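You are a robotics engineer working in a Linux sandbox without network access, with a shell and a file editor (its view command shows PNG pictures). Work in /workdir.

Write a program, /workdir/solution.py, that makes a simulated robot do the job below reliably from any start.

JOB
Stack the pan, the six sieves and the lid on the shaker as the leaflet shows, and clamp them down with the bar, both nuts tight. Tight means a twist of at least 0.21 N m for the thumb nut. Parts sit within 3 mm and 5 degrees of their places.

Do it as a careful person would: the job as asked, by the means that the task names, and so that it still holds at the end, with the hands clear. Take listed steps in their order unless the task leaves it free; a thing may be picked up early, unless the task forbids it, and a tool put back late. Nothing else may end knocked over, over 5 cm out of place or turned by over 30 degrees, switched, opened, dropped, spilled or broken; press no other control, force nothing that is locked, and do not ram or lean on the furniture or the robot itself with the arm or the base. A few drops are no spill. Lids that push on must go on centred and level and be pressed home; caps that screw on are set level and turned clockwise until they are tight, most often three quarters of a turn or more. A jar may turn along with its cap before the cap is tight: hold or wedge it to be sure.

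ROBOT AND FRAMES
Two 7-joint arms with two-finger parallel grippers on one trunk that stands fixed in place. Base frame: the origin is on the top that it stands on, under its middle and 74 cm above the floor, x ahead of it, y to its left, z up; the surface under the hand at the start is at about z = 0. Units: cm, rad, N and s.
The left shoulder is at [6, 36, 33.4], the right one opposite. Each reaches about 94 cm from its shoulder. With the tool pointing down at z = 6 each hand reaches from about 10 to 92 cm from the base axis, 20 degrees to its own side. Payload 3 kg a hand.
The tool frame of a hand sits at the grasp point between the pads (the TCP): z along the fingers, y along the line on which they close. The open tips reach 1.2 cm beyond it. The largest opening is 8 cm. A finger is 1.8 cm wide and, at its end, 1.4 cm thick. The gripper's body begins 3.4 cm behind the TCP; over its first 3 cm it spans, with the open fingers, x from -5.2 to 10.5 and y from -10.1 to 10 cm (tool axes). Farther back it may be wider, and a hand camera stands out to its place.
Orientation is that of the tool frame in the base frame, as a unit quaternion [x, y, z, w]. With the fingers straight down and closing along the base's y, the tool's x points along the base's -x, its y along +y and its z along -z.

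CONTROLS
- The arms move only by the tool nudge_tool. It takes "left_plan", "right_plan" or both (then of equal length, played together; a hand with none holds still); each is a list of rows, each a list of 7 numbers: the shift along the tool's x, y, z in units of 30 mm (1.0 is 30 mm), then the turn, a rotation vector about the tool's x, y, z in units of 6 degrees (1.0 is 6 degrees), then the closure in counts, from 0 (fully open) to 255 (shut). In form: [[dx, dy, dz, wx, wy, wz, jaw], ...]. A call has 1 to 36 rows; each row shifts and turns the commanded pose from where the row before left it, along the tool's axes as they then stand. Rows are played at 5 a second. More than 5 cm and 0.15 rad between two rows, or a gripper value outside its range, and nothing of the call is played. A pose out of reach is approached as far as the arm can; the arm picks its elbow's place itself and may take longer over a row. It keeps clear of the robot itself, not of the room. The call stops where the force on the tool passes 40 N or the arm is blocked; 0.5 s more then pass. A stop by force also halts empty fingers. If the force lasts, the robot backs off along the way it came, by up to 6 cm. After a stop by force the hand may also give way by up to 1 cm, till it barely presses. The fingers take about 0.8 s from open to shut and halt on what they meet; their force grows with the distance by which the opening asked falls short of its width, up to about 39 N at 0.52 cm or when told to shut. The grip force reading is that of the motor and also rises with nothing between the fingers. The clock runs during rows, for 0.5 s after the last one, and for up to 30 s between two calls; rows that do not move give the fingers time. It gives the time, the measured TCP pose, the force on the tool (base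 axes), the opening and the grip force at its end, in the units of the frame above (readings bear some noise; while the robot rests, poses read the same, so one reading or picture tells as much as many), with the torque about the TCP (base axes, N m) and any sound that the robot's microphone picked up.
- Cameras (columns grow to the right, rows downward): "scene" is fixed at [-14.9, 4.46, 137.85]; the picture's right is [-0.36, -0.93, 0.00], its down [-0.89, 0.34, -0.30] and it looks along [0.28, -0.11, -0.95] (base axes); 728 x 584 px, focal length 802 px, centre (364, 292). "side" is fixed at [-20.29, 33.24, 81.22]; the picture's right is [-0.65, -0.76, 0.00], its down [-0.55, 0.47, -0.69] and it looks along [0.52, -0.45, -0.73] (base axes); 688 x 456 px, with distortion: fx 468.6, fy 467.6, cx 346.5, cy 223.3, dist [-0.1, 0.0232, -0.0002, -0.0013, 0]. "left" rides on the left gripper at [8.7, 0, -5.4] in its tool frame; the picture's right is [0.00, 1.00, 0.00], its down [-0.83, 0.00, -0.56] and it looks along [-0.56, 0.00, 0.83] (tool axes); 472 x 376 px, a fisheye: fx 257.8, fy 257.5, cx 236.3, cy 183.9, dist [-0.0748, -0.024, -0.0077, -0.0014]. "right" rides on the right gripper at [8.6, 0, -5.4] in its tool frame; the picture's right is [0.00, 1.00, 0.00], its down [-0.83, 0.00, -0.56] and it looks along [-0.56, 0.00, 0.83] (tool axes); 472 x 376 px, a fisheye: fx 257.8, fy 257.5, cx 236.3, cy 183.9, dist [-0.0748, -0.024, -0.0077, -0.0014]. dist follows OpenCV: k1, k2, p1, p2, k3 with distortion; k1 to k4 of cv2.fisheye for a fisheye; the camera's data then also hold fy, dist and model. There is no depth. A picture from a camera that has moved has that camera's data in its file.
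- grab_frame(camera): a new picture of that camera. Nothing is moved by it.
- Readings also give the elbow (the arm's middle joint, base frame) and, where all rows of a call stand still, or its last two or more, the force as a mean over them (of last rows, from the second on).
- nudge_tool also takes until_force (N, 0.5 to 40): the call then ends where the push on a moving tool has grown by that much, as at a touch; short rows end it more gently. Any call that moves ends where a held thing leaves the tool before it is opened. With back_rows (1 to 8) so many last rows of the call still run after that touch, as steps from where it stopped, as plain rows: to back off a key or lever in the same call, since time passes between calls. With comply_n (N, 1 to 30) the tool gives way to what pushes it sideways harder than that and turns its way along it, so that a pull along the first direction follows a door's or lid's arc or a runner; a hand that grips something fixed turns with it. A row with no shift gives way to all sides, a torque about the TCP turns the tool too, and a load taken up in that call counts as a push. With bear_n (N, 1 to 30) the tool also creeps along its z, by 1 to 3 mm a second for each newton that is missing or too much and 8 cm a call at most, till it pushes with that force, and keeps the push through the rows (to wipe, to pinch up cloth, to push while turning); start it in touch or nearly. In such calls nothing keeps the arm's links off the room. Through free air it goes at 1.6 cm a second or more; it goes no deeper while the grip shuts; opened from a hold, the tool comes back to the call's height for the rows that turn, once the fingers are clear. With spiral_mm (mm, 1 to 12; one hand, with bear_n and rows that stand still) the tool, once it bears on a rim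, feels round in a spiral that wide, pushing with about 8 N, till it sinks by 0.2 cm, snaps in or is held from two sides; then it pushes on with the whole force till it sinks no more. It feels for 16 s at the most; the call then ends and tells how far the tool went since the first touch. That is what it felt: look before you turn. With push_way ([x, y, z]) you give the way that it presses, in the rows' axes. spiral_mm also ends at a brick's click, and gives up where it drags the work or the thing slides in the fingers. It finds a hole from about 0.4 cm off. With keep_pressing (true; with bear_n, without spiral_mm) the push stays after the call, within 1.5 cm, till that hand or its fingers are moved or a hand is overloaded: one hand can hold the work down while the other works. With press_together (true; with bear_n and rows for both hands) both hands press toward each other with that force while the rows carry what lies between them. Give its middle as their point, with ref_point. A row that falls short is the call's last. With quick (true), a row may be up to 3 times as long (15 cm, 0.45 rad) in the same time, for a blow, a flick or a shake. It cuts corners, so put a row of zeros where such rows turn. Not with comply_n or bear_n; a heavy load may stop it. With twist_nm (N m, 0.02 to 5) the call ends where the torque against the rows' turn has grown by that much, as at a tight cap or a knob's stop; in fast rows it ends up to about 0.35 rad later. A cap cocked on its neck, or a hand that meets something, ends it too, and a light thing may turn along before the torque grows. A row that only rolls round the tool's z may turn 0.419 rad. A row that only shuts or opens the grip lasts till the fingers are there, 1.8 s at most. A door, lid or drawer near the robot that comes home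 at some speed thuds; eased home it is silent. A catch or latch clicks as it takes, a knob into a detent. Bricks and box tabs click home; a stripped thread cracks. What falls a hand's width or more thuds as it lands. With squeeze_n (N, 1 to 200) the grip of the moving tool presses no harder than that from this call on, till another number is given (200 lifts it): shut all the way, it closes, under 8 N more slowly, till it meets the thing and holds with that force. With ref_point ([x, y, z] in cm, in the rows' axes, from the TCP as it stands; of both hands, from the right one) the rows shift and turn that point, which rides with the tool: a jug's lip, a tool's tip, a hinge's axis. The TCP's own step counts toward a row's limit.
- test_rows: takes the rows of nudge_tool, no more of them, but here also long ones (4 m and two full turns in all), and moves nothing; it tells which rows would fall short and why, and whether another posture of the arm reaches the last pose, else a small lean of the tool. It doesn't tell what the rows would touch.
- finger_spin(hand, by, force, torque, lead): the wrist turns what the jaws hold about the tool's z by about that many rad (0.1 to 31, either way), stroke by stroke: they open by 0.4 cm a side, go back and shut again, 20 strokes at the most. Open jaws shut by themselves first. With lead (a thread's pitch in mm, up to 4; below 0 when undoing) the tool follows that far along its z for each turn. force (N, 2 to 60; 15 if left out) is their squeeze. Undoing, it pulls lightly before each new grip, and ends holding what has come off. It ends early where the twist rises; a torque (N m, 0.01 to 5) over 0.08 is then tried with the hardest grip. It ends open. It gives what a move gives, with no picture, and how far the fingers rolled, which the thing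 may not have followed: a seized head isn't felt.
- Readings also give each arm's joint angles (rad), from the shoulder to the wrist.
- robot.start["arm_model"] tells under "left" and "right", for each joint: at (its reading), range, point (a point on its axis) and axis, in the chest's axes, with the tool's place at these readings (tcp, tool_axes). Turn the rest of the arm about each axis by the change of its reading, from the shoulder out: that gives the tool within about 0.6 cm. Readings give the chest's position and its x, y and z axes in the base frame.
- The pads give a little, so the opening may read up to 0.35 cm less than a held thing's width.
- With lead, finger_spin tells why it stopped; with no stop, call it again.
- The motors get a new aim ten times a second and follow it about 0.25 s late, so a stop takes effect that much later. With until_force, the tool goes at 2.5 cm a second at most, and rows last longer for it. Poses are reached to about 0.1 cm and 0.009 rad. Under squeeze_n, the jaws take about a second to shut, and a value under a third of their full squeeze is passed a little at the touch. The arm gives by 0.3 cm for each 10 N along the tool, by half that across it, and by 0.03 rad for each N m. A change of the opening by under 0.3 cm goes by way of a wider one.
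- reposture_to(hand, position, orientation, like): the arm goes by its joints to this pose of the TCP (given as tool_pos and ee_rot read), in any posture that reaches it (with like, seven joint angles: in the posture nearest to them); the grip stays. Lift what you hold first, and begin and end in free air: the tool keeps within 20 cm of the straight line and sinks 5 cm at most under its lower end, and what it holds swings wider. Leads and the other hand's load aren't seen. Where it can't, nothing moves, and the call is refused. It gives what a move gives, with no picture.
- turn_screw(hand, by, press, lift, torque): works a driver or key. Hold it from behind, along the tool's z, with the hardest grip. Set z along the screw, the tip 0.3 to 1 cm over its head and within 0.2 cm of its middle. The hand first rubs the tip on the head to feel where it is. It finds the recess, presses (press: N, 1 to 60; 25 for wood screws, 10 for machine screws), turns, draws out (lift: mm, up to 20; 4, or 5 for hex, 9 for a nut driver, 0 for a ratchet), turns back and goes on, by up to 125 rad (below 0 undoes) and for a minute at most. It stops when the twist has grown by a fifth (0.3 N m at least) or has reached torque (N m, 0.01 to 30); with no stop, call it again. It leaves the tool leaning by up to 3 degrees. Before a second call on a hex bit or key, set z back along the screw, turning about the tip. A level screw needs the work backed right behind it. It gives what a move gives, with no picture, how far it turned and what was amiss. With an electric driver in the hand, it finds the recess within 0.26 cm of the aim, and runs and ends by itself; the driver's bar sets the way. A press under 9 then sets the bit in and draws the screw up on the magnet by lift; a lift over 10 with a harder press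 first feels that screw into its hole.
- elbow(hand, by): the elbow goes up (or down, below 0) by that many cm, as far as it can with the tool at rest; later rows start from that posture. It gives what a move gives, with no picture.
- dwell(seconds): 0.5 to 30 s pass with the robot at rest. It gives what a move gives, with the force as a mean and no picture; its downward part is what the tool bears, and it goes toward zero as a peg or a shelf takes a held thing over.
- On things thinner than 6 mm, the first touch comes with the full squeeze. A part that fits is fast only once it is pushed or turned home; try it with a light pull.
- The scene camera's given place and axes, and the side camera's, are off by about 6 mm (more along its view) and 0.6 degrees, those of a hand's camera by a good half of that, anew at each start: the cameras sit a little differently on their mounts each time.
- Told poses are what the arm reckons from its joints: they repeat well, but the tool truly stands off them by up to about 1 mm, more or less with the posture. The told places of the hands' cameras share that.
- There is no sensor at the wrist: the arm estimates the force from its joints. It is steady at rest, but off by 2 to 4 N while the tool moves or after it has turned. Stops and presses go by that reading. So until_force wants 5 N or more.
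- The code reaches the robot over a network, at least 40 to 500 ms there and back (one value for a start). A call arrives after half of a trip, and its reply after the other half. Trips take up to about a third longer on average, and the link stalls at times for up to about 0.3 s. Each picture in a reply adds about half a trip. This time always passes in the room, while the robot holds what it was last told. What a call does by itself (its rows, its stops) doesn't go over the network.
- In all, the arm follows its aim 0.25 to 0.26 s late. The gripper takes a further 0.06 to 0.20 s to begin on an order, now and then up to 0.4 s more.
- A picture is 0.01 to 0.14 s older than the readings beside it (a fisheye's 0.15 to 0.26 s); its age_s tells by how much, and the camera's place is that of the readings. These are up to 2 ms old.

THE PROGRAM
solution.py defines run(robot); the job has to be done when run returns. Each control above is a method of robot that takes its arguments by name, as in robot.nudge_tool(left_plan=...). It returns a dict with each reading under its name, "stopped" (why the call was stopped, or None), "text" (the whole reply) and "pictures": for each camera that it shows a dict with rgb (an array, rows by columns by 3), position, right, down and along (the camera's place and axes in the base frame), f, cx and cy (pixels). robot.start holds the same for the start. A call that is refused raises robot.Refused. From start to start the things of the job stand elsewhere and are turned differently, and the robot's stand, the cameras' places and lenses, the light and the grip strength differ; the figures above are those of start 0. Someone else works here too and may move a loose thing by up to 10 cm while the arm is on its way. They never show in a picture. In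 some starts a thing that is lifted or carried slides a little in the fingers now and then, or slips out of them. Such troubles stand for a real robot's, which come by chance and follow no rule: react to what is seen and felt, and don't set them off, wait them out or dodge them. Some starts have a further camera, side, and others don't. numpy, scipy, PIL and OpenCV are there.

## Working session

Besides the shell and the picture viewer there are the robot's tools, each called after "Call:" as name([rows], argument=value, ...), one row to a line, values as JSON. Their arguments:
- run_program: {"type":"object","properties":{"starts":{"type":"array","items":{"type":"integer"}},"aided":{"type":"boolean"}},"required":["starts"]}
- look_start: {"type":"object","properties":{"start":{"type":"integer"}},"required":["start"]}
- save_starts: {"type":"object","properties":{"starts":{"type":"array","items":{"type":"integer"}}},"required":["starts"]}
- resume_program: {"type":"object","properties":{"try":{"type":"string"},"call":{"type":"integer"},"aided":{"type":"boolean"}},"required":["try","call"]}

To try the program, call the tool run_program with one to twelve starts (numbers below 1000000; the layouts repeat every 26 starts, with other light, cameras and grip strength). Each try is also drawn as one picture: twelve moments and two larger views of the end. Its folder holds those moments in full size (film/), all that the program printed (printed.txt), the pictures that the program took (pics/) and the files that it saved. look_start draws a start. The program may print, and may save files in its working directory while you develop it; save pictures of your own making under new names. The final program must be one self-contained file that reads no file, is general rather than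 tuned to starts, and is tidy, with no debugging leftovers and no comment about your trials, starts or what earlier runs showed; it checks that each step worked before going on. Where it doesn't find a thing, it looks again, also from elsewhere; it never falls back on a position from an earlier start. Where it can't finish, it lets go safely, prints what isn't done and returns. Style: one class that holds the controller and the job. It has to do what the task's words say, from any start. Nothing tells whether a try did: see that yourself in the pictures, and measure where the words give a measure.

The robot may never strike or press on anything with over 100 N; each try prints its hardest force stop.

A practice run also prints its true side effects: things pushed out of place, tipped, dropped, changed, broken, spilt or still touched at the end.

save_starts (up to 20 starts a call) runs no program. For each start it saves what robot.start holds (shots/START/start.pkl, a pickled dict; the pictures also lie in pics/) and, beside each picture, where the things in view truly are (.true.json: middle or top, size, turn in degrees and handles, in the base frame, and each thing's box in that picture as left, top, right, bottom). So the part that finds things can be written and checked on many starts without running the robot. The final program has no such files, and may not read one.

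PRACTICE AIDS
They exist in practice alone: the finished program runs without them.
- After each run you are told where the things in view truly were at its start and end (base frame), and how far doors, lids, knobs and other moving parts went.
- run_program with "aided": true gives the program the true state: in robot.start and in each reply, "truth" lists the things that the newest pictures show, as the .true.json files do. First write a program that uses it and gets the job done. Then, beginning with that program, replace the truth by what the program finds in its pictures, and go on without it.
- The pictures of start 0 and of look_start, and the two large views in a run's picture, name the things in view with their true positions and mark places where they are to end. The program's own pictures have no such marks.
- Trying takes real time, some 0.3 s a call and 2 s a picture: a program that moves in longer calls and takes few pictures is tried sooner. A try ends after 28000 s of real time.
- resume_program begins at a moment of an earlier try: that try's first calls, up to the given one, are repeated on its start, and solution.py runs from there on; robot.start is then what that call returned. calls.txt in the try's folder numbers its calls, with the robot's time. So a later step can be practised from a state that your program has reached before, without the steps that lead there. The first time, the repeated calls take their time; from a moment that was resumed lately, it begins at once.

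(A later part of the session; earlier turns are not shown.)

```bash
cd /workdir; cat src/a_arm.py src/n_plan.py
```

```text
"""Stack the pan, the six sieves and the lid on the shaker and clamp them down.

Lengths are in cm, angles in rad, places in the base frame unless a name says otherwise.
"""
from itertools import chain, islice, product

import cv2
import numpy as np
from scipy.optimize import least_squares
from scipy.sparse.csgraph import dijkstra
from scipy.spatial.transform import Rotation

# ---------------------------------------------------------------- the arms

HANDS = ("left", "right")
OTHER = {"left": "right", "right": "left"}
UP = np.array([0.0, 0.0, 1.0])
SHOULDER = {"left": np.array([6.0, 36.0, 33.4]), "right": np.array([6.0, -36.0, 33.4])}
MIRROR = {"left": np.array([-1.0, 1, -1, 1, -1, 1, -1]), "right": np.ones(7)}
UPPER_ARM = np.array([8.25, 0.0, 31.6])
FOREARM = np.array([-8.25, 0.0, 38.4])
WRIST_TO_TCP = np.array([-8.8, 0.0, 20.7])
JOINT_LOW = np.array([-2.862, -1.728, -2.862, 0.62, -2.862, -0.576, -3.648])
JOINT_HIGH = np.array([2.862, 1.728, 2.862, 3.037, 2.862, 3.124, 2.077])
JOINT_SPARE = np.array([0.27, 0.27, 0.27, 0.1, 0.27, 0.2, 0.27])

# Balls (x, y, z, radius) that cover each link, in that link's frame, and the gap that each link keeps.
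LINK_BALLS = [np.array(balls, float) for balls in (
    [(0, 0, -14, 5.7), (0, -3, -7, 5.9), (0, -7, 0, 6.2)],
    [(0, 7, 0, 6.2), (0, 0, 0, 5.7), (0, 3, 7, 5.9), (0, 0, 14, 5.7), (0, 0, 20, 5.6)],
    [(2, 1.5, 25, 5.8), (5, 4, 29, 5.8), (8.25, 5.5, 31.6, 6)],
    [(0, -5.5, 0, 6), (0, 0, 0, 5.6), (-4, -3.5, 4, 5.8), (-8.25, 0, 10, 5.6)],
    [(0, 0, -24, 5.6), (0, 1, -20, 5.4), (0, 5, -16, 4), (0, 7.5, -11, 3.6), (0, 8, -6, 4.2), (0, 8, 0, 5.4)],
    [(0, 0, 0, 5.2), (0, 4, 0, 5.2), (-4.4, 0, 0, 5.2), (-8.8, 0, -4, 4.6), (-8.8, 0, 0, 4.6), (-8.8, 0, 4, 4.5)])]
LINK_GAP = (0.0, 2.0, 3.5, 3.5, 2.0, 0.7, 0.6)
HAND_BALLS = np.array([(0, y, -5.2, 1.9) for y in np.linspace(-8.6, 8.6, 9)]
                      + [(0, y, -9.4, 3.0) for y in np.linspace(-7.6, 7.6, 5)]
                      + [(0, 0, -14, 4.5), (0, 6.8, -13, 2.8), (0, -6.8, -13, 2.8), (9, 0, -6.4, 1.9), (5.5, 0, -8.3, 1.6)]
                      + [(-3.7, y, z, 1.6) for y in (-0.5, 0.5) for z in (-6, -8)])
FOOT_BALLS = np.array([(x, y, z, r) for y in (36, -36) for x, z, r in ((6, 1, 10.8), (6, 6.5, 10.8), (6, 12, 10.9), (-3, 2, 11.5))])
PARKED = np.array([0, -0.8, 0, 1.6, 0, 2.34, 0])
FINGER_GAP, SELF_GAP, ROUTE_GAP = 0.25, 1.0, 1.5


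def rot_z(angle):
    c, s = np.cos(angle), np.sin(angle)
    o = np.zeros_like(c)
    return np.stack([c, -s, o, s, c, o, o, o, o + 1], -1).reshape(np.shape(angle) + (3, 3))


def rot_y(angle):
    c, s = np.cos(angle), np.sin(angle)
    o = np.zeros_like(c)
    return np.stack([c, o, s, o, o + 1, o, -s, o, c], -1).reshape(np.shape(angle) + (3, 3))


def rot_vec(vector):
    return Rotation.from_rotvec(vector).as_matrix()


def turn_between(axes, goal):
    """The rotation vector, in base axes, that takes axes to goal."""
    return Rotation.from_matrix(goal @ np.swapaxes(axes, -1, -2)).as_rotvec()


def tool_axes(yaw, lean=0.0):
    """Fingers down and the camera looking along yaw; with lean the fingers point that way too."""
    return rot_z(yaw) @ rot_y(np.pi - lean)


def link_frames(hand, q):
    """Origin and axes of each link for joint angles q (..., 7); the last frame is the tool's."""
    q = np.asarray(q, float) * MIRROR[hand]
    origin, axes, frames = SHOULDER[hand] + 0 * q[..., :3], np.eye(3), []
    offsets = {3: UPPER_ARM, 4: FOREARM, 6: WRIST_TO_TCP}
    for j in range(7):
        if j in offsets:
            origin = origin + axes @ offsets[j]
        axes = axes @ (rot_y if j % 2 else rot_z)(q[..., j])
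        frames.append((origin, axes))
    return frames


def tool_pose(hand, q):
    return link_frames(hand, q)[-1]


def within_limits(q, at_rest=False):
    """Whether the joints keep off their ends; a posture that the arm is sent to must keep farther off."""
    spare = JOINT_SPARE if at_rest else JOINT_SPARE / 2
    return ((q > JOINT_LOW + spare) & (q < JOINT_HIGH - spare)).all(-1)


def postures(hand, point, axes):
    """Joint angles that put the tool at this pose, sampled over the last joint's range."""
    q7 = np.linspace(JOINT_LOW[6], JOINT_HIGH[6], 160) * MIRROR[hand][6]
    wrist_axes = axes @ rot_z(-q7)
    back = SHOULDER[hand] - point + wrist_axes @ WRIST_TO_TCP
    upper, fore = np.linalg.norm(UPPER_ARM), np.linalg.norm(FOREARM)
    bend = ((back ** 2).sum(1) - upper ** 2 - fore ** 2) / (2 * upper * fore)
    q4 = (np.arccos(np.clip(bend, -1, 1)) + np.arctan2(UPPER_ARM[0], UPPER_ARM[2])
          - np.arctan2(FOREARM[0], FOREARM[2]))
    back4 = -FOREARM - rot_y(-q4) @ UPPER_ARM
    back6 = np.einsum("nji,nj->ni", wrist_axes, back)
    swing = back4[:, 2] / np.hypot(back6[:, 0], back6[:, 2])
    found = []
    for wrist_side in (1, -1):
        q6 = wrist_side * np.arccos(np.clip(swing, -1, 1)) - np.arctan2(back6[:, 0], back6[:, 2])
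        q6 = (q6 + 1.87) % (2 * np.pi) - 1.87
        back5 = np.einsum("nij,nj->ni", rot_y(q6), back6)
        q5 = np.arctan2(back4[:, 1], back4[:, 0]) - np.arctan2(back5[:, 1], back5[:, 0])
        q5 = (q5 + np.pi) % (2 * np.pi) - np.pi
        m = wrist_axes @ rot_y(-q6) @ rot_z(-q5) @ rot_y(-q4)
        for s in (1, -1):
            q = np.stack([np.arctan2(s * m[:, 1, 2], s * m[:, 0, 2]), s * np.arccos(np.clip(m[:, 2, 2], -1, 1)),
                          np.arctan2(s * m[:, 2, 1], -s * m[:, 2, 0]), q4, q5, q6, q7], 1) * MIRROR[hand]
            found.append(q[(abs(bend) < 1) & (abs(swing) < 1) & within_limits(q)])
    return np.concatenate(found)


def strain(q):
    """How awkward a posture is: twisted, stretched or near the end of a joint's range."""
    room = np.minimum(q - JOINT_LOW, JOINT_HIGH - q) - JOINT_SPARE
    return (q ** 2) @ [0.1, 0.05, 0.5, 0, 0.4, 0, 0.02] + (12 * np.maximum(0.25 - room, 0) ** 2).sum(-1)


def follow(hand, q, shift, turn=(0, 0, 0), steps=8):
    """The postures (steps + 1, n, 7) that arms at q (n, 7) pass when their tool moves in a straight line."""
    path = [np.array(q, float)]
    start, start_axes = tool_pose(hand, path[0])
    for k in range(1, steps + 1):
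        q = path[-1]
        goal, goal_axes = start + np.multiply(shift, k / steps), rot_vec(np.multiply(turn, k / steps)) @ start_axes
        for _ in range(2):
            frames = link_frames(hand, q)
            tcp, axes = frames[-1]
            spin = np.stack([a[..., 1 if j % 2 else 2] * MIRROR[hand][j] for j, (_, a) in enumerate(frames)], 1)
            lever = tcp[:, None] - np.stack([o for o, _ in frames], 1)
            jacobian = np.concatenate([np.cross(spin, lever) / 100, spin], 2)
            error = np.concatenate([(goal - tcp) / 100, turn_between(axes, goal_axes)], 1)
            gram = np.swapaxes(jacobian, 1, 2) @ jacobian + 1e-6 * np.eye(6)
            q = q + (jacobian @ np.linalg.solve(gram, error[..., None]))[..., 0]
        path.append(q)


def hand_balls(opening):
    fingers = [(0, s * (opening / 2 + out), z, r) for s in (1, -1) for out, z, r in ((0.7, 0.3, 0.9), (1.4, -2.2, 1.2))]
    return np.r_[HAND_BALLS, fingers]


def arm_balls(hand, q, tool_balls):
    """Centres (..., n, 3), radii and link numbers of the balls that cover an arm and what rides on its tool."""
    links = [balls * [1, MIRROR[hand][0], 1, 1] for balls in LINK_BALLS] + [tool_balls]
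    centres = [o[..., None, :] + b[:, :3] @ np.swapaxes(a, -1, -2) for (o, a), b in zip(link_frames(hand, q), links)]
    return (np.concatenate(centres, -2), np.concatenate([b[:, 3] for b in links]),
            np.concatenate([np.full(len(b), j) for j, b in enumerate(links)]))


def solid(centre, half=(0, 0, 0), rounding=0.0, axes=np.eye(3)):
    """An obstacle: a box with rounded edges, which may shrink to a rod or a ball."""
    return np.r_[centre, half, rounding, np.ravel(axes)]


def distance(points, solids):
    """From each point (..., 3) to the nearest of the solids."""
    nearest = np.full(points.shape[:-1], np.inf)
    for s in solids:
        out = np.maximum(abs((points - s[:3]) @ s[7:].reshape(3, 3)) - s[3:6], 0)
        nearest = np.minimum(nearest, np.sqrt(np.einsum("...i,...i", out, out)) - s[6])
    return nearest


def ball_gaps(centres, radii, others, other_radii):
    """The narrowest gap between the balls (..., n, 3) and the other balls (..., m, 3)."""
    square = ((centres ** 2).sum(-1)[..., None] + (others ** 2).sum(-1)[..., None, :]
              - 2 * centres @ np.swapaxes(others, -1, -2))
    return ((np.sqrt(np.maximum(square, 0)) - other_radii).min(-1) - radii).min(-1)


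def back_along(way, point, axes, length=np.inf):
    """The pose that lies so far back along a way from the pose at its end."""
    share = min(1.0, length / np.linalg.norm(way["back"]))
    return point + share * way["back"], rot_vec(share * way["turn"]) @ axes
    def park(self, hand):
        return any(abs(self.joints(hand) - PARKED).max() < 0.2 or self.travel(hand, PARKED) for _ in range(2))

    def reach(self, ways):
        """Takes an arm to the top of the first of the ways that it can get to, and returns that way."""
        loads, known = dict(self.held), len(self.failed)
        for way in islice(ways, 40):
            hand = way["hand"]
            if any(failed == hand and abs(top - way["top"]).max() < 0.3 for failed, top in self.failed[known:]):
                continue
            there = self.park(OTHER[hand]) and self.travel(hand, way["top"])
            if self.held[hand] is not loads[hand]:
                return None
            if there:
                return way
            self.failed.append((hand, way["top"]))
            if len(self.failed) > known + 6:
                break
        return None

    # ------------------------------------------------------------ choosing views, grips and spots

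    def view_ways(self, target, heights, hands=HANDS, yaws=range(0, 360, 30)):
        """Ways to a pose from which a hand's camera looks aslant at a target."""
        goals = []
        for hand, height, yaw, slant in product(hands, heights, np.radians(yaws), (0.6, 0.9, 0.3)):
            point = np.r_[target[:2], height] - (slant * (height + 5.4 - target[2]) - 8.7) * rot_z(yaw)[:, 0]
            cost = height / 20 + 4 * abs(slant - 0.7) + 0.5 * (hand != self.working)
            goals.append(dict(hand=hand, point=point, axes=tool_axes(yaw), cost=cost))
        return self.approaches(goals, self.obstacles(), hand_balls(8))

    def seat_place(self, hand, name, offset=0.0):
        """Where a part's underside belongs, as that arm reckons it."""
        shaker = self.shaker_for.get(hand, self.shaker)
        return np.r_[shaker[:2], SEAT[name]] + offset * rot_z(shaker[2])[:, 1]

    def seat_ways(self, hand, name, load, offset=0.0):
        """Ways to bring a load down on its seat on the shaker; offset is along the line of the rods."""
        at, goals = self.seat_place(hand, name, offset), []
        for yaw in np.radians((90, -90) if name == "bar" else (54, 126, -54, -126, 0, 180)):
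            point, axes = tool_for(load, at, rot_z(self.shaker[2] + yaw))
            goals.append(dict(hand=hand, point=point, axes=axes, cost=0.0, yaw=self.shaker[2] + yaw))
        balls = hand_balls(SHAPES[load["shape"]]["width"] + 1.2)
        return self.approaches(goals, self.obstacles("stack"), balls, [(HOVER - goals[0]["point"][2], 0, 0)])

    def seat_cost(self, hand, name, load, offset):
        """How well this hand could seat a part gripped so; None where it can't."""
        key = (hand, name, load["lean"], load["shift"], offset)
        if key not in self.seats:
            way = next(self.seat_ways(hand, name, load, offset), None)
            self.seats[key] = way and way["cost"]
        return self.seats[key]

    def grip_ways(self, thing, name, offset, direct):
        """Ways to grip a thing: so that it can go directly on to its seat, or else anyhow."""
        shape = thing["shape"]
        leans, shifts, rolls = GRIPS[shape if shape in GRIPS else "disc"][not direct]
        spins = (0, 180) if shape == "bar" else range(0, 360, 15 if direct else 10)
        goals = []
        for hand, lean, shift in product(HANDS, np.radians(leans), shifts):
            load = held_as(shape, lean, shift)
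            onward = self.seat_cost(hand, name, load, offset) if direct else 0.0
            for spin, roll in product(np.radians(spins), np.radians(rolls)) if onward is not None else ():
                cost = onward + 2.5 * abs(lean) + 0.3 * abs(shift) + 8 * abs(roll) + 0.5 * (hand != self.working)
                goal = dict(hand=hand, cost=cost, load=load, spin=spin, roll=roll, direct=direct)
                goal["point"], goal["axes"] = grip_pose(thing, goal)
                goals.append(goal)
        return self.approaches(goals, self.obstacles(thing), hand_balls(SHAPES[shape]["opening"]), GRIP_LINES)

    def pick_ways(self, thing, name, offset):
        """An awkward direct grip gives way to shifting the thing to a better spot first."""
        direct = self.grip_ways(thing, name, offset, True)
        first = list(islice(direct, 4))
        easy = [way for way in first if way["cost"] < AWKWARD or thing.get("shifted")]
        yield from easy
        yield from islice(self.grip_ways(thing, name, offset, False), 4)
        yield from first[len(easy):]

    def spot_ways(self, hand, name=None, offset=0.0):
        """Ways to set the load down on a free spot; with a name, one from which it can be taken on to that seat."""
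        load, solids = self.held[hand], self.obstacles()
        spots = at_height(np.mgrid[-10:20:4, -40:44:4].reshape(2, -1).T + self.shaker[:2], 0.0)
        free = np.minimum(distance(spots + 2 * UP, solids), 12)
        reach = np.array([np.linalg.norm(spots[:, :2] - SHOULDER[h][:2], axis=1) for h in HANDS])
        awkward = (np.maximum(38 - reach, 0) + np.maximum(reach - 70, 0)).sum(0)
        for k in np.argsort(awkward / 2 - free)[:25]:
            if free[k] < SHAPES[load["shape"]]["radius"] + 2:
                continue
            goals = []
            for yaw in np.radians(np.arange(0, 360, 30)):
                point, axes = tool_for(load, spots[k], rot_z(yaw))
                goals.append(dict(hand=hand, point=point, axes=axes, cost=0.0, at=spots[k], yaw=yaw))
            for way in islice(self.approaches(goals, solids, hand_balls(SHAPES[load["shape"]]["opening"]), GRIP_LINES[:2]), 1):
                there = dict(shape=load["shape"], at=spots[k], axes=rot_z(way["yaw"] * (load["shape"] == "bar")))
                if name is None or next(self.grip_ways(there, name, offset, True), None):
                    yield dict(way, thing=there)
```

```bash
cd /workdir; cat src/o_look.py src/e_spot.py; cat dev/w.py
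```

```text
    # ------------------------------------------------------------ looking

    def picture(self, camera):
        """A new view from a camera, with the solids that may block it."""
        view = remounted(as_view(self.robot.grab_frame(camera=camera)["pictures"][camera]), self.mounts[camera])
        view["arms"] = [solid((6, y, 0), (0, 0, 12), 8.0) for y in (36, -36)]
        for hand in HANDS:
            centres, radii, _ = arm_balls(hand, self.joints(hand), self.tool_balls(hand))
            view["arms"] += [solid(centre, rounding=radius) for centre, radius in zip(centres, radii)]
        return view

    def look(self, camera):
        view = self.picture(camera)
        self.note(view)
        return view

    def note(self, view):
        """Brings the list of things up to date with a view."""
        screens = view["arms"] + self.obstacles(loose=False)
        by_hand = view["model"] == "fisheye"

        def blur(at):
            return np.linalg.norm(at - view["origin"]) ** 2 / (100 * view["origin"][2]) if by_hand else 0.6

        def shows(at):
            return (at[0] > -3 and blur(at) < 1.3 and sight_room(view, at, screens) > 0
                    and distance(at * [1, 1, 0], self.fixtures) > 0.8)

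        unseen = list(self.things)
        for found in spot_things(view, shows):
            thing = next((old for old in unseen if same_thing(old, found)), None)
            if thing is None:
                thing = dict(found, votes={}, blur=np.inf, sightings=0)
                self.things.append(thing)
            unseen = [old for old in unseen if old is not thing]
            doubt = blur(found["at"])
            if doubt < 1.3 * thing["blur"] or np.linalg.norm((found["at"] - thing["at"])[:2]) > 2 * doubt + 0.5:
                thing.update(shape=found["shape"], at=found["at"], axes=same_way(found["axes"], thing["axes"]), blur=doubt)
            thing["sightings"] += 1 + by_hand
            name_thing(thing, *(band_vote(view, found) if found["shape"] in ("sieve", "pan") and by_hand else (None, 0.0)))
        for thing in unseen:
            radius = min(SHAPES[thing["shape"]]["radius"], 5)
            rim = thing["at"] + (radius + 1) * rot_z(np.arange(6.0))[:, :, 0]
            if (by_hand and thing["shape"] in EDGES and blur(thing["at"]) < 0.55 and in_picture(view, rim).all()
                    and sight_room(view, thing["at"] + 1.5 * UP, screens) > radius + 0.5
                    and fit_level(view, thing, 0.45, 0.15)["match"] < 0.5):
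                self.forget(thing)

    def knows(self, thing):
        return any(other is thing for other in self.things)

    def forget(self, thing):
        self.things = [other for other in self.things if other is not thing]

    def ring_views(self):
        """Views that may show the shaker: the scene camera's, then those of the hands as they sweep the bench from on high."""
        for hand in HANDS:
            self.park(hand)
        yield self.picture("scene")
        for swing, hand in product((0.0, 0.5, -0.5), HANDS):
            if self.travel(hand, PARKED + swing * np.eye(7)[0]):
                yield self.picture(hand)
            self.park(hand)

    def locate_shaker(self):
        """Finds the shaker and the leaflet, measures the shaker with both hands, and notes what lies about."""
        for view in self.ring_views():
            contrast, ring = find_ring(view)
            if contrast < 0.3:
                continue
            self.shaker, self.things = np.r_[ring, 0.0], []
            foot, _ = find_leaflet(view, self.shaker)
            self.set_fixtures(foot)
            self.note(view)
            views = [seen for hand in HANDS for seen in self.calibrate_hand(hand, foot)]
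            if self.shaker_for:
                break
        else:
            raise Stuck("the shaker was not found")
        shift, self.things = np.r_[self.shaker[:2] - ring, 0], []
        self.set_fixtures(foot + shift)
        if view["model"] != "fisheye":
            self.mounts["scene"][:3] = shift @ view["axes"]
            self.note(remounted(view, self.mounts["scene"]))
        for view in views:
            self.note(view)

    def set_fixtures(self, leaflet):
        self.fixtures = (pole_solids() + shaker_solids(self.shaker) + room_solids(self.shaker)
                         + [leaflet_solid(leaflet[:2], leaflet[2])])

    def calibrate_hand(self, hand, leaflet):
        """Looks at the shaker from all sides and then from between its rods; returns the views, put right."""
        views, start, doubt = [], self.shaker, 0.2 if self.shaker_for else 1.5
        self.working = hand
        for yaw in range(0, 360, 90):
            if self.reach(self.view_ways(np.r_[self.shaker[:2], RING_TOP], (32, 40), [hand], (yaw, yaw - 30, yaw + 30))):
                views.append(self.picture(hand))
        place, mount, matched = calibrate(views, start, doubt)
        if matched >= 2 or (matched and self.shaker_for):
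            if not self.shaker_for:
                self.shaker = place
                self.set_fixtures(leaflet)
            self.shaker_for[hand] = place
            way = self.reach(chain(*(self.seat_ways(hand, "pan", held_as("pan", lean)) for lean in (0, -np.pi / 4))))
            if way:
                self.opening[hand] = 7.0
                for height in (12, 4.5):
                    self.slide(hand, way["point"] + height * UP)
                    views.append(self.picture(hand))
                self.slide(hand, way["point"] + way["back"])
                self.shaker_for[hand], mount, _ = calibrate(views, start, doubt)
            self.mounts[hand] = mount
        return [remounted(view, self.mounts[hand]) for view in views]

    def look_at(self, target, heights):
        way = self.reach(self.view_ways(target, heights))
        if way:
            self.look(way["hand"])

    def searches(self):
        """Looks from ever more places, pausing after each."""
        yield
        yield from self.read_bands()
        for hand in HANDS:
            self.park(hand)
        for camera in ("scene", *HANDS):
            self.look(camera)
        yield
        yield from self.read_bands()
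        for y, x in product((-15, 15, -40, 40), (-18, 0, 22)):
            self.look_at(np.r_[self.shaker[:2] + (x, y), 0], (30, 40))
            yield
            yield from self.read_bands()

    def read_bands(self):
        """Looks closely at each sieve or pan that has no name yet, pausing after each look."""
        for thing, heights in product(list(self.things), ((18, 26), (30, 40))):
            if thing["name"] is None and thing.get("reads", 0) < 4 and self.knows(thing):
                thing["reads"] = thing.get("reads", 0) + 1
                self.look_at(thing["at"], heights)
                yield

    def find(self, name):
        for _ in self.searches():
            found = [thing for thing in self.things if thing["name"] == name and thing.get("misses", 0) < 6]
            if found:
                return max(found, key=lambda thing: min(thing["sightings"], 6) - 2 * thing.get("misses", 0))
        raise Stuck(f"the {name} was not found within reach")


# ---------------------------------------------------------------- spotting things on the bench

# The tints of the sieves' bands, as red against green and blue against green: the direction in degrees, and the strength.
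TINTS = dict(zip(SIEVES, ((54, 0.42), (120, 0.32), (-130, 0.45), (-74, 0.9), (-39, 0.8), (-6, 0.7))))
YAWS = np.radians(np.arange(0, 180, 6))


def chroma(colours):
    """Red and blue against green, on a log scale that calms down in the dark."""
    light = np.log(colours + 10)
    return light[..., ::2] - light[..., 1:2]


def tints(view, points):
    """The chroma of the picture at these points, with the bench, which is the bluest thing about, taken for grey."""
    spots = at_height(MAP[::6, ::6].reshape(-1, 2), 0.0)
    spots = spots[in_picture(view, spots)]
    spots = spots[np.argsort(np.linalg.norm(spots - points.reshape(-1, 3).mean(0), axis=1))[:700]]
    colours = sample(view["rgb"], project(view, spots))
    blueness = chroma(colours) @ [-1, 1]
    bench = np.median(colours[blueness >= np.median(blueness)], 0) + 1
    return chroma(sample(view["rgb"], project(view, points)) * bench.mean() / bench)


def band_vote(view, thing):
    """The name that the wall of a sieve or the pan shows, and a weight up to 1 for how tall and strong it shows."""
    eye = view["origin"] - thing["at"]
    wall = thing["at"] + 2.92 * rot_z(np.arctan2(eye[1], eye[0]) + np.linspace(-0.8, 0.8, 15))[:, :, 0]
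    wall = wall + np.multiply.outer([[0.75], [1.15], [1.45], [1.75], [2.13]], UP)
    tall = min(np.linalg.norm(project(view, wall[0, 7]) - project(view, wall[-1, 7])), 10) / 12
    if tall < 0.25 or np.hypot(*eye[:2]) < 6 or not in_picture(view, wall).all():
        return None, 0.0
    red, blue = np.median(tints(view, wall[1:-1]), (0, 1))
    strength = np.hypot(red, blue)
    if strength > 0.2:
        name = max(TINTS, key=lambda name: np.cos(np.arctan2(blue, red) - np.radians(TINTS[name][0])))
        return name, tall * min(strength / TINTS[name][1], 1) ** 2
    return ("pan", tall ** 1.5) if strength < 0.07 else (None, 0.0)


def edge_field(view, height):
    """For each cell of the map at that height, the doubled direction of the edge there, as long as the edge is clear."""
    pixels = project(view, at_height(MAP, height))
    blur = 0.3 * CELL * view["focal"][0] / max(view["origin"][2], 10)
    yy, xy, xx = np.moveaxis(edge_tensor(sample(cv2.GaussianBlur(view["plain"], (0, 0), blur), pixels)), 2, 0)
    weight = cv2.erode(sample(view["usable"], pixels), None) / (xx + yy + FAINT ** 2)
    return (xx - yy) * weight, 2 * xy * weight


def contour_score(field, size, yaw=0.0):
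    """For each cell, how much of a circle (size is its radius) or rectangle (its half sides) round it shows as edges."""
    x, y = kernel_grid(np.max(size) + 1)
    if np.ndim(size):
        along, across = np.moveaxis(abs(np.dstack([x, y]) @ rot_z(yaw)[:2, :2]) - size, 2, 0)
        weight, normal = np.exp(-(np.maximum(along, across) / 0.45) ** 2), yaw + np.pi / 2 * (across > along)
    else:
        weight, normal = np.exp(-((np.hypot(x, y) - size) / 0.25) ** 2), np.arctan2(y, x)
    return sum(cv2.filter2D(part, -1, weight * wave(2 * normal) / weight.sum()) for part, wave in zip(field, (np.cos, np.sin)))


def rest_scores(view):
    """For each yaw and cell, how much of the bar's rest, two blocks and a web, shows brown there."""
    points = at_height(MAP, 1.0)
    brown = (np.minimum(*np.moveaxis(tints(view, points) * [1, -1], 2, 0)) > 0.28) & in_picture(view, points)
    places = [abs(np.dstack(kernel_grid(5.5)) @ rot_z(yaw)[:2, :2]) for yaw in YAWS[::2]]
    shapes = [(place[..., 0] < 4.6) & (place[..., 1] < np.where(place[..., 0] > 3.4, 2.5, 1.0)) for place in places]
    return np.repeat([mean_over(brown.astype(np.float32), shape) for shape in shapes], 2, 0)


def spot_things(view, shows):
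    """The things that a picture shows on the bench; shows tells whether a point of the bench is in sight."""
    low, discs = edge_field(view, 1.2), ("sieve", "pan", "lid")
    scores = [(discs, 2.45, 0.52, [contour_score(edge_field(view, 2.45), 2.85)]),
              (discs, 1.2, 0.54, [contour_score(low, 2.9)]),
              (("tin",), 9.0, 0.75, [contour_score(edge_field(view, 9.0), 3.72)]),
              (("nut",), 1.2, 0.62, [contour_score(low, 1.48)]),
              (("bar",), 1.2, 0.48, [contour_score(low, BAR_HALF[:2], yaw) for yaw in YAWS]),
              (("rest",), 1.0, 0.35, rest_scores(view))]
    found = []
    for shapes, height, enough, by_yaw in scores:
        score = np.max(by_yaw, 0)
        peaks = np.argwhere((score == cv2.dilate(score, np.ones((15, 15)))) & (score > enough))
        for i, j in sorted(peaks, key=lambda cell: -score[tuple(cell)]):
            at = np.r_[MAP[i, j], 0]
            if not shows(at + 1.5 * UP):
                continue
            thing = dict(shape=shapes[0], at=at, axes=rot_z(YAWS[np.argmax([turned[i, j] for turned in by_yaw])]), match=1.0)
            if shapes[0] == "bar":
                thing = fit_bar(view, thing)
            elif shapes[0] in EDGES:
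                thing = max((fit_round(view, shape, at + height * UP) for shape in shapes), key=lambda fit: fit["match"])
            taken = [part for other in found if other["shape"] != "bar" for part in thing_solids(other)]
            if score[i, j] + thing["match"] > enough + 0.6 and distance(thing["at"] + UP, taken) > 0.8:
                found.append(thing)
                if shapes[0] in ("bar", "rest"):
                    break
    return found


def find_leaflet(view, shaker):
    """The middle of the leaflet's foot and its yaw, where paper best meets bench, and the contrast there."""
    up, across = np.array([np.sin(LEAFLET_LEAN), 0, np.cos(LEAFLET_LEAN)]), np.array([0, 1.0, 0])
    pairs = [(y * across + 1.2 * up, y * across - [1.2, 0, 0]) for y in np.linspace(-19, 19, 12)]
    pairs += [(s * up + side * 19.8 * across, s * up + side * 22.2 * across) for s in np.linspace(2, 16, 6) for side in (1, -1)]
    places = twist_grid(np.eye(3), (8, 0.5), (18, 0.5), (0.14, 0.035)) + [shaker[0] + 21, shaker[1], 0]
    points = at_height(places[:, :2], 0.0)[:, None] + np.reshape(pairs, (-1, 3)) @ np.swapaxes(rot_z(places[:, 2]), 1, 2)
    paper = np.clip(tints(view, points) @ [2.5, -2.5], 0, 1) * (sample(view["plain"], project(view, points))[..., 0] > 50)
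    usable = in_picture(view, points)
    contrast = ((paper[:, ::2] - paper[:, 1::2]) * usable[:, ::2] * usable[:, 1::2]).mean(1)
    return places[contrast.argmax()], contrast.max()


def same_thing(known, found):
    apart = np.linalg.norm((known["at"] - found["at"])[:2])
    if {known["shape"], found["shape"]} & {"bar", "rest", "tin"}:
        return known["shape"] == found["shape"] and apart < (3 if found["shape"] == "tin" else np.inf if found["shape"] == "rest" else 4)
    return apart < 2.5


def same_way(axes, old):
    """The axes of a thing whose ends look alike, pointing the way that they did before."""
    return axes if axes[:, 0] @ old[:, 0] > 0 else axes @ rot_z(np.pi)


def name_thing(thing, vote, weight):
    """A sieve or the pan gets its name once the votes on its wall are clear; a good new look outweighs old ones."""
    thing["name"] = thing["shape"]
    if thing["shape"] in ("sieve", "pan"):
        votes = thing["votes"] = {name: old * (1 - weight) for name, old in thing["votes"].items()}
        votes[vote] = votes.get(vote, 0) + weight
        name = max(votes, key=votes.get)
        thing["name"] = name if 3 * votes[name] - 2 * sum(votes.values()) > 0.25 else None
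        thing["shape"] = "pan" if thing["name"] == "pan" else "sieve"


# ======== DEV WRAPPER
import pickle, time, traceback, sys
np.set_printoptions(precision=2, suppress=True, linewidth=170)
LOG=[]; MOV=open('moves.txt','w'); KEY=[]
def say(*a): print(*a,file=MOV,flush=True)
def key(*a): say('!!',*a); print(*a)
class Spy:
    def __init__(s,r): s.r=r; s.start=r.start; s.Refused=r.Refused; s.clock=0; s.n=0; s.truth=None
    def __getattr__(s,n):
        def f(**k):
            s.n+=1
            try: o=getattr(s.r,n)(**k)
            except s.Refused as e:
                say(s.n,'REFUSED',n,e,{a:np.round(b,2) if isinstance(b,list) else b for a,b in k.items() if 'plan' not in a}); s.bad=s.__dict__.get('bad',0)+1
                if s.bad>200: raise SystemExit
                raise
            if n!='grab_frame':
                h=k.get('hand') or ('left' if 'left_plan' in k else 'right')
                t=[l for l in o['text'].split('\n') if not l.startswith(('left_','right_','chest','clock','hardest press','stops so far')) and 'joints allow' not in l and not l.startswith('stopped in')]
                x=f" dq{abs(np.array(o[h+'_joint angles'])-k['like']).max():.2f}" if 'like' in k else ''
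                say(s.n,n[:5],h[0],o[h+'_tool_pos'],'w',o[h+'_width'],'F',o[h+'_force'],f"t{o['clock']:.0f} dt{o['clock']-s.clock:.1f}"+x,(o['stopped'] or '')[:90],t or ''); s.clock=o['clock']
                if o['stopped'] and 'until_force' not in k and n!='finger_spin': key('DROP' if 'left the tool' in o['stopped'] else 'STOP '+o['stopped'][:90],s.n,n[:5],o[h+'_tool_pos'])
                if any(w in o['text'] for w in('thud','crack','click')): key('SOUND',s.n,t)
            else: s.last=o
            return o
        return f
def brief(t): return f"{t.get('name') or '?'}{t['at'][:2].round(1)}"
def plain(d): return d and {k:v for k,v in d.items() if k!='thing'}
class Dev(SieveStacker):
    def picture(s,c):
        v=super().picture(c); r=s.robot.last; tag=sys._getframe(1).f_code.co_name
        if tag=='look': tag=sys._getframe(2).f_code.co_name
        LOG.append(dict(cam=c,tag=tag,call=s.robot.n,pic=r['pictures'][c],state={k:x for k,x in s.state.items() if k not in('pictures','truth')},truth=r.get('truth'),aim=dict(s.aim),held={h:plain(x) for h,x in s.held.items()},shaker=s.shaker,shaker_for=dict(s.shaker_for),mount=s.mounts[c].copy(),things=[dict(t) for t in s.things],placed=list(s.placed),opening=dict(s.opening)))
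        say(s.robot.n,'PIC',len(LOG)-1,c,tag); return v
    def tru(s,name,at):
        T=[t for t in LOG[-1]['truth'] or [] if name in t['name'] and 'rest' not in t['name']]
        if not T: return ''
        t=min(T,key=lambda t:np.linalg.norm(t['centre']-at)); return f"TRUE-fit {(t['centre']-at).round(2)} tilt {t.get('tilt')}"
    def note(s,v):
        a=list(s.things); super().note(v)
        say('   note +',[brief(t) for t in s.things if not any(t is u for u in a)],'-',[brief(t) for t in a if not s.knows(t)])
    def locate_shaker(s):
        o=super().locate_shaker(); say('SHAKER',o,s.shaker_for,s.mounts,[brief(t) for t in s.things]); return o
    def find(s,n):
        t=super().find(n); say('FIND',n,t and brief(t),t and t.get('votes'),t and t.get('misses')); return t
    def reach(s,w):
        t0=time.process_time(); w=super().reach(w); who=sys._getframe(1).f_code.co_name
        say('REACH',who,w and (w['hand'],w['point'],'lean',w.get('load') and round(np.degrees(w['load']['lean'])),w.get('direct'),w['back'],round(w['cost'],1)),f'cpu {time.process_time()-t0:.1f}')
        if not w and who!='calibrate_hand': key('NOREACH',who,s.robot.n)
        return w
    def examine(s,h,t):
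        o=super().examine(h,t); say('EXAMINE',o,brief(t),t['at'],s.tru(t['name'] or 'sieve',t['at']+t['axes'][:,2]*SHAPES[t['shape']]['height']/2)); return o
    def take(s,t,w):
        n=t['name']; o=super().take(t,w); say('TAKE',n,o)
        if not o: print('NOTAKE',n,s.robot.n,end='; '); say('!! NOTAKE',n)
        return o
    def check_load(s,h,v):
        a=dict(s.held[h]); super().check_load(h,v); b=s.held[h]; tp,ta=s.pose(h)
        say('LOAD match',round(b['match'],2),'slid',b['at']-a['at'],np.degrees(turn_between(a['axes'],b['axes'])),s.tru(b['thing']['name'],tp+ta@(b['at']+b['axes'][:,2]*SHAPES[b['shape']]['height']/2)))
        if abs(b['at']-a['at']).max()>0.25: key('SLID',b['thing']['name'],s.robot.n,b['at']-a['at'],np.degrees(turn_between(a['axes'],b['axes'])).round(0))
    def aim_at_seat(s,h,n,off,v):
        at=super().aim_at_seat(h,n,off,v); say('AIM',n,at,at-s.seat_place(h,n,off)); return at
    def feel_for_seat(s,h,p,c):
        n=s.robot.n; o=super().feel_for_seat(h,p,c); say('TOUCH',o,s.pose(h)[0]-p)
        if s.robot.n>n+2: key('FELT',s.robot.n,(s.robot.n-n)//3+1,o,s.pose(h)[0]-p)
        return o
    def inspect_seat(s,h,n,at,*a):
        p,ok=super().inspect_seat(h,n,at,*a)
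        m=p and (p['at']-at,'tilt',round(np.degrees(np.arccos(min(p['axes'][2,2],1))),1),'match',round(p['match'],2))
        say('INSPECT',n,round(ok,2),m,s.tru(n,at+UP*SHAPES[shape_of(n)]['height']/2))
        if ok>1 and n!='nut': key('UNSEATED',n,s.robot.n,m)
        return p,ok
    def set_aside(s,h,*a):
        if s.held[h]: key('ASIDE',s.held[h]['thing']['name'],s.robot.n)
        return super().set_aside(h,*a)
    def wring(s,*a):
        o=super().wring(*a); s.tw=getattr(s,'tw',[])+[round(float(o),2)]; say('WRING',o); return o
    def screw_down(s,*a):
        s.tw=[]; s.sp=[]; o=super().screw_down(*a); key('NUT',o,s.sp,s.tw); return o
    def spin(s,*a,**k):
        o=super().spin(*a,**k); s.sp.append(round(o)); return o
def run(robot):
    J=Dev(Spy(robot)); t0=time.process_time()
    if PREP: PREP(J)
    try: J.run()
    except Exception: key(traceback.format_exc()[-1200:])
    finally:
        key('clock',round(J.state['clock']),'calls',J.robot.n,'pics',len(LOG),'cpu',round(time.process_time()-t0))
        pickle.dump(LOG,open('log.pkl','wb'))
PREP=None
```

```bash
cd /workdir; cat src/c_see.py src/d_fit.py; ls runs
```

```text
# ---------------------------------------------------------------- the cameras

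CELL = 0.25
FAINT = 0.04
MOUNT_DOUBT = np.array([0.25, 0.25, 0.4, 0.005, 0.005, 0.005])
ARM_DOUBT = np.array([0.04, 0.04, 0.04, 0.0015, 0.0015, 0.0015])
MAP = np.moveaxis(np.mgrid[-8:72:CELL, -70:106:CELL], 0, 2)


def as_view(picture):
    """A picture as the camera data, colours and edges that the functions below work on."""
    rgb = picture["rgb"].astype(np.float32)
    height, width = rgb.shape[:2]
    red, green, blue = np.moveaxis(rgb, 2, 0)
    view = dict(origin=np.array(picture["position"], float), model=picture.get("model"), dist=picture.get("dist"),
                axes=np.stack([picture["right"], picture["down"], picture["along"]], 1),
                focal=np.array([picture["f"], picture.get("fy", picture["f"])]),
                centre=np.array([picture["cx"], picture["cy"]]), usable=np.zeros((height, width), np.float32), rgb=rgb,
                plain=np.dstack([(red + green + blue) / 3, 1.5 * (blue - red), 1.5 * (green - (red + blue) / 2)]))
    view["edges"] = edge_tensor(view["plain"])
    view["usable"][2:-2, 2:-2] = 1
    if view["model"] == "fisheye":
        v, u = np.mgrid[:height, :width]
        view["usable"] *= (np.hypot(u - width / 2, v - height / 2) < 0.48 * width) & (v < 0.9 * height)
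    return view


def edge_tensor(plain):
    """The products of a picture's slopes along its columns and rows, against the brightness round about."""
    plain = cv2.GaussianBlur(plain, (0, 0), 0.6)
    level = cv2.GaussianBlur(plain[..., 0], (0, 0), 4)[..., None] + 12
    du, dv = np.gradient(plain, axis=1) / level, np.gradient(plain, axis=0) / level
    return np.dstack([(du * du).sum(2), (du * dv).sum(2), (dv * dv).sum(2)])


def remounted(view, mount):
    """The view with its camera shifted and turned on its mount (six numbers, in the camera's axes)."""
    return dict(view, origin=view["origin"] + view["axes"] @ mount[:3], axes=view["axes"] @ rot_vec(mount[3:]))


def project(view, points):
    """Pixels of points (..., 3); those behind the camera or far aside fall outside the picture."""
    local = (points - view["origin"]) @ view["axes"]
    k, aside = view["dist"], np.hypot(local[..., 0], local[..., 1]) + 1e-9
    angle = np.arctan2(aside, local[..., 2])
    if view["model"] == "fisheye":
        a2 = angle * angle
        flat = local[..., :2] * (angle * (1 + a2 * (k[0] + a2 * (k[1] + a2 * (k[2] + a2 * k[3])))) / aside)[..., None]
    else:
        flat = local[..., :2] / np.maximum(local[..., 2:], 1e-3)
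        if k is not None:
            r2 = np.minimum((flat ** 2).sum(-1, keepdims=True), 4)
            flat = (flat * (1 + r2 * (k[0] + r2 * (k[1] + r2 * k[4])) + 2 * (flat @ [k[3], k[2]])[..., None])
                    + r2 * [k[3], k[2]])
    return np.where(angle[..., None] < 1.2, view["centre"] + view["focal"] * flat, -100)


def sample(image, pixels, method=cv2.INTER_LINEAR):
    grid = pixels.astype(np.float32).reshape(len(pixels), -1, 2)
    return cv2.remap(image, grid, None, method).reshape(pixels.shape[:-1] + image.shape[2:])


def in_picture(view, points):
    return sample(view["usable"], project(view, points)) > 0.99


def sight_room(view, point, solids):
    """How much of the bench round a point shows past the solids, as a radius; below zero the point is hidden."""
    share = np.linspace(1, 3 / np.linalg.norm(point - view["origin"]), 80)
    return (distance(view["origin"] + share[:, None] * (point - view["origin"]), solids) / share).min()


def at_height(xy, z):
    return np.concatenate([xy, np.broadcast_to(z, np.shape(xy)[:-1])[..., None]], -1)


def kernel_grid(reach):
    steps = np.arange(-round(reach / CELL), round(reach / CELL) + 1) * CELL
    return np.meshgrid(steps, steps, indexing="ij")


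def mean_over(image, shape):
    """For each cell of a map, the mean of the map over a shape centred there."""
    return cv2.filter2D(image, -1, (shape / shape.sum()).astype(np.float32), borderType=cv2.BORDER_CONSTANT)


def find_ring(view):
    """How well the best dark ring on a colourless plate shows, and its middle."""
    pixels = project(view, at_height(MAP, RING_TOP))
    grey, usable = np.log(sample(view["rgb"], pixels) + 8).mean(2), sample(view["usable"], pixels)
    x, y = kernel_grid(5)
    radius, sector = np.hypot(x, y), np.floor((np.arctan2(y, x) / np.pi + 1) * 4) % 8
    contrast = []
    for k in range(8):
        inside, ring, outside = (mean_over(grey, (sector == k) & (radius > low) & (radius < high))
                                 for low, high in ((1.4, 2.4), (2.8, 3.4), (3.8, 4.6)))
        contrast.append(np.minimum(inside, outside) - ring)
    score = np.sort(contrast, 0)[1:4].mean(0) * (mean_over(usable, radius < 5) > 0.99)
    best = np.unravel_index(score.argmax(), score.shape)
    return float(score[best]), MAP[best].copy()



# ---------------------------------------------------------------- fitting outlines

# The edges that outline a shape: the radius or the half sides, the height, the part that shows and a shift along x.
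NEAR, FAR, ALL = 1, -1, 0
EDGES = {
    "shaker": [(3.44, 5.46, NEAR, 0), (3.44, 5.91, FAR, 0), (2.79, 5.89, NEAR, 0), (2.79, 5.48, FAR, 0),
               ((4.53, 7.54), 5.18, NEAR, 0), ((4.53, 7.54), 5.52, FAR, 0), ((6.95, 8.45), 4.07, FAR, 0)],
    "pan": [(2.8, 2.61, NEAR, 0), (2.82, 0.48, NEAR, 0), (2.94, 2.68, FAR, 0), (2.75, 0.71, FAR, 0)],
    "sieve": [(2.79, 2.43, NEAR, 0), (2.94, 2.13, NEAR, 0), (2.91, 0.75, NEAR, 0), (2.96, 2.44, FAR, 0), (2.75, 0.7, FAR, 0)],
    "lid": [(2.88, 1.02, NEAR, 0), (1.55, 0.94, NEAR, 0), (0.94, 3.02, NEAR, 0),
            (2.91, 0.96, FAR, 0), (1.55, 1.41, FAR, 0), (0.7, 3.18, FAR, 0)],
    "nut": [(1.43, 1.82, NEAR, 0), (1.46, 0.55, NEAR, 0), (1.43, 1.78, FAR, 0), (0.42, 1.79, ALL, 0)],
    "bar": [((7.69, 1.59), 0.0, NEAR, 0), ((7.69, 1.59), 1.14, FAR, 0), (1.0, 1.17, ALL, 0),
            (0.48, 1.16, ALL, STUD_SPAN), (0.48, 1.16, ALL, -STUD_SPAN)],
}
LEVEL = np.eye(6)[[0, 1, 5]]


def outline(shape, eye):
    """Points on the edges of a shape that show from the eye, and the edges' directions, in the shape's frame."""
    points, tangents = [], []
    for size, height, part, shift in EDGES[shape]:
        if np.ndim(size):
            xs, ys = (np.linspace(0.4 - half, half - 0.4, int(4 * half) + 2) for half in size)
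            rows = np.array([(x, s * size[1], 0, s) for s in (1, -1) for x in xs]
                            + [(s * size[0], y, s, 0) for s in (1, -1) for y in ys])
            xy, outward = rows[:, :2], rows[:, 2:]
        else:
            outward = rot_z(np.linspace(0, 2 * np.pi, 8 + int(16 * size), endpoint=False))[:, :2, 0]
            xy = size * outward + [shift, 0]
        shows = part * ((eye[:2] - xy) * outward).sum(1) >= 0
        points.append(at_height(xy[shows], height))
        tangents.append(np.cross(at_height(outward[shows], 0.0), UP))
    return np.concatenate(points), np.concatenate(tangents)


def edge_normals(view, points, tangents):
    pixels = project(view, points)
    along = project(view, points + 0.01 * tangents) - pixels
    return pixels, along[:, ::-1] * [1, -1] / (np.linalg.norm(along, axis=1, keepdims=True) + 1e-9)


def edge_strength(view, pixels, normals):
    """How strongly the picture changes across, and not along, an edge with these normals."""
    xx, xy, yy = np.moveaxis(sample(view["edges"], pixels, cv2.INTER_CUBIC), -1, 0)
    across = xx * normals[..., 0] ** 2 + 2 * xy * normals[..., 0] * normals[..., 1] + yy * normals[..., 1] ** 2
    return np.maximum(np.sqrt(abs(across)) - np.sqrt(abs(xx + yy - across)), 0) * (sample(view["usable"], pixels) > 0.99)


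def match_edges(view, points, tangents, reach):
    """For each point the nearby pixel where an edge runs its way, that edge's normal and the match's weight."""
    pixels, normals = edge_normals(view, points, tangents)
    steps = np.arange(-reach, reach + 0.01, 0.125)
    strength = edge_strength(view, pixels[:, None] + steps[:, None] * normals[:, None], normals[:, None])
    peaks = (strength[:, 1:-1] > strength[:, :-2]) & (strength[:, 1:-1] >= strength[:, 2:])
    strength = strength[:, 1:-1] * peaks
    best = (strength / (1 + (steps[1:-1] / reach) ** 2)).argmax(1)
    found = strength[np.arange(len(best)), best]
    return pixels + steps[1:-1][best, None] * normals, normals, found ** 2 / (found ** 2 + FAINT ** 2)


def moved(thing, twist):
    """A thing after a shift and a turn about its place, six numbers in base axes."""
    return dict(thing, at=thing["at"] + twist[:3], axes=rot_vec(twist[3:]) @ thing["axes"])


def seen_outline(view, thing):
    return outline(thing["shape"], (view["origin"] - thing["at"]) @ thing["axes"])


def search_pose(view, thing, twists, penalties=0.0):
    """The thing moved by the one of the twists (n, 6) that best lays its outline on edges."""
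    points, tangents = (local @ thing["axes"].T for local in seen_outline(view, thing))
    _, normals = edge_normals(view, thing["at"] + points, tangents)
    tried = thing["at"] + twists[:, None, :3] + points @ np.swapaxes(rot_vec(twists[:, 3:]), 1, 2)
    strength = edge_strength(view, project(view, tried), normals)
    return moved(thing, twists[((strength / (strength + FAINT)).mean(1) - penalties).argmax()])


def twist_grid(freedoms, *ranges):
    """Twists that step through the freedoms (rows of six), each over its range: a reach and a step."""
    steps = [np.arange(-round(reach / step), round(reach / step) + 1) * step for reach, step in ranges]
    return np.stack(np.meshgrid(*steps), -1).reshape(-1, len(ranges)) @ freedoms


def fit_pose(view, thing, freedoms, reaches=(2.5, 1.5, 1.5)):
    """Moves a thing till its outline lies on the edges; each freedom is a twist as large as the doubt about it.

    The thing that is returned also tells the share of its outline that found an edge, and its twist's covariance.
    """
    amounts, steps = np.zeros(len(freedoms)), 1e-3 * np.eye(len(freedoms))
    for reach in reaches:
        now = moved(thing, amounts @ freedoms)
        points, tangents = seen_outline(view, now)
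        pixels, normals, weights = match_edges(view, now["at"] + points @ now["axes"].T, tangents @ now["axes"].T, reach)

        def misses(amounts):
            there = moved(thing, amounts @ freedoms)
            return ((project(view, there["at"] + points @ there["axes"].T) - pixels) * normals).sum(1)

        slopes = np.stack([misses(amounts + step) - misses(amounts - step) for step in steps], 1) / 2e-3
        for _ in range(6):
            miss = misses(amounts)
            weighted = slopes.T * weights / (1 + (miss / 0.6) ** 2)
            spread = np.linalg.inv(weighted @ slopes + np.eye(len(amounts)))
            amounts = amounts - spread @ (weighted @ miss + amounts)
    return dict(moved(thing, amounts @ freedoms), doubt=freedoms.T @ spread @ freedoms,
                match=float((weights / (1 + (misses(amounts) / 0.8) ** 4)).mean()))


def fit_level(view, thing, reach, step=0.1):
    """Fits a thing that stands at a known height, within reach of where it is thought to be."""
    return fit_pose(view, search_pose(view, thing, twist_grid(LEVEL[:2], (reach, step), (reach, step))), 0.3 * LEVEL[:2])


def fit_round(view, shape, centre):
    """Fits a round thing on the bench to a circle that was seen, which may be its edge at any height."""
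    sight = centre - view["origin"]
    drift = sight / sight[2]
    freedoms = np.c_[rot_z(np.arctan2(drift[1], drift[0])).T[:2], np.zeros((2, 3))]
    guess = dict(shape=shape, at=(centre + drift * (1.5 - centre[2])) * [1, 1, 0], axes=np.eye(3))
    twists = twist_grid(freedoms, (0.3 + 1.2 * np.hypot(*drift[:2]), 0.12), (0.36, 0.12))
    return fit_pose(view, search_pose(view, guess, twists), 0.3 * LEVEL[:2])


def fit_bar(view, bar):
    """Fits the bar, which may lie on the bench, on its rest or aslant between the two."""
    fits, sight = [], view["origin"] - bar["at"]
    for height, pitch in [(0, 0), (1.4, 0)] + [(7.7 * abs(pitch), pitch) for pitch in (-0.16, -0.1, 0.1, 0.16)]:
        yaw = np.arctan2(bar["axes"][1, 0], bar["axes"][0, 0])
        guess = dict(bar, at=bar["at"] + sight * (height - bar["at"][2]) / sight[2], axes=rot_z(yaw) @ rot_y(pitch))
        guess = search_pose(view, guess, twist_grid(LEVEL, (0.75, 0.15), (0.75, 0.15), (0.075, 0.015)))
        fits.append(fit_pose(view, guess, np.diag([0.3, 0.3, 0.15, 0.04, 0.04, 0.03])))
    return max(fits, key=lambda fit: fit["match"])


def fit_load(view, load, tcp, axes):
    """The load as it lies in the fingers now: it may have slid, most likely toward their tips, and tipped."""
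    expected = dict(shape=load["shape"], at=tcp + axes @ load["at"], axes=axes @ load["axes"])
    shifts, tip = np.c_[axes.T, np.zeros((3, 3))], np.r_[np.cross(axes[:, 1], expected["at"] - tcp), axes[:, 1]]
    amounts = twist_grid(np.eye(3), (0.6, 0.1), (1.0, 0.1), (0.24, 0.03))
    slid = search_pose(view, expected, amounts @ [shifts[0], shifts[2], tip], abs(amounts) @ [0.15, 0.03, 0.15])
    kept, slid = (fit_pose(view, thing, np.r_[0.04 * shifts, [0.01 * tip]], (2, 1.5)) for thing in (expected, slid))
    if slid["match"] < max(kept["match"] + 0.1, 0.35):
        return dict(load, match=kept["match"])
    return dict(load, at=(slid["at"] - tcp) @ axes * [1, 0, 1], axes=axes.T @ slid["axes"], match=slid["match"])


def as_shaker(place):
    return dict(shape="shaker", at=np.r_[place[:2], 0.0], axes=rot_z(place[2]))


def calibrate(views, place, doubt):
    """From one hand's views of the empty shaker: the shaker's place (x, y, yaw) and how the camera sits on its mount.

    Each view shows the shaker a little off; that twist is put down to the place, the mount and the arm's own error.
    """
    doubts = np.r_[doubt, doubt, doubt / 10, MOUNT_DOUBT]
    values = np.zeros(len(doubts))
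    for reach in (1.6, 0.4, 0.0):
        shaker = as_shaker(place + values[:3])
        normal, push, matched = np.diag(doubts ** -2.0), -values / doubts ** 2, 0
        for view in views:
            view = remounted(view, values[3:])
            seen = search_pose(view, shaker, twist_grid(LEVEL[:2], (reach, 0.1), (reach, 0.1)))
            seen = fit_pose(view, seen, np.diag([0.5, 0.5, 0.5, 0.02, 0.02, 0.03]))
            if seen["match"] > 0.35:
                axes = view["axes"].T
                by_mount = np.block([[-axes, 0 * axes], [np.cross(shaker["at"] - view["origin"], axes), -axes]]).T
                slopes = np.c_[LEVEL.T, by_mount]
                weighted = slopes.T @ np.linalg.inv(seen["doubt"] + by_mount * ARM_DOUBT ** 2 @ by_mount.T)
                normal += weighted @ slopes
                push += weighted @ np.r_[seen["at"] - shaker["at"], turn_between(shaker["axes"], seen["axes"])]
                matched += 1
        values += np.linalg.solve(normal, push)
    return place + values[:3], values[3:], matched
003_start20
004_start20
005_start4
006_start4
008_start4
009_start4
010_start4
011_start4
012_start4
013_start4
014_start4
015_start4
016_start4
017_start4
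018_start0
018_start15
018_start22
018_start5
019_start0
020_start0
021_start4
022_start1
022_start4
022_start5
023_start1
024_start0
024_start14
024_start15
024_start21
024_start22
024_start25
024_start7
024_start8
```

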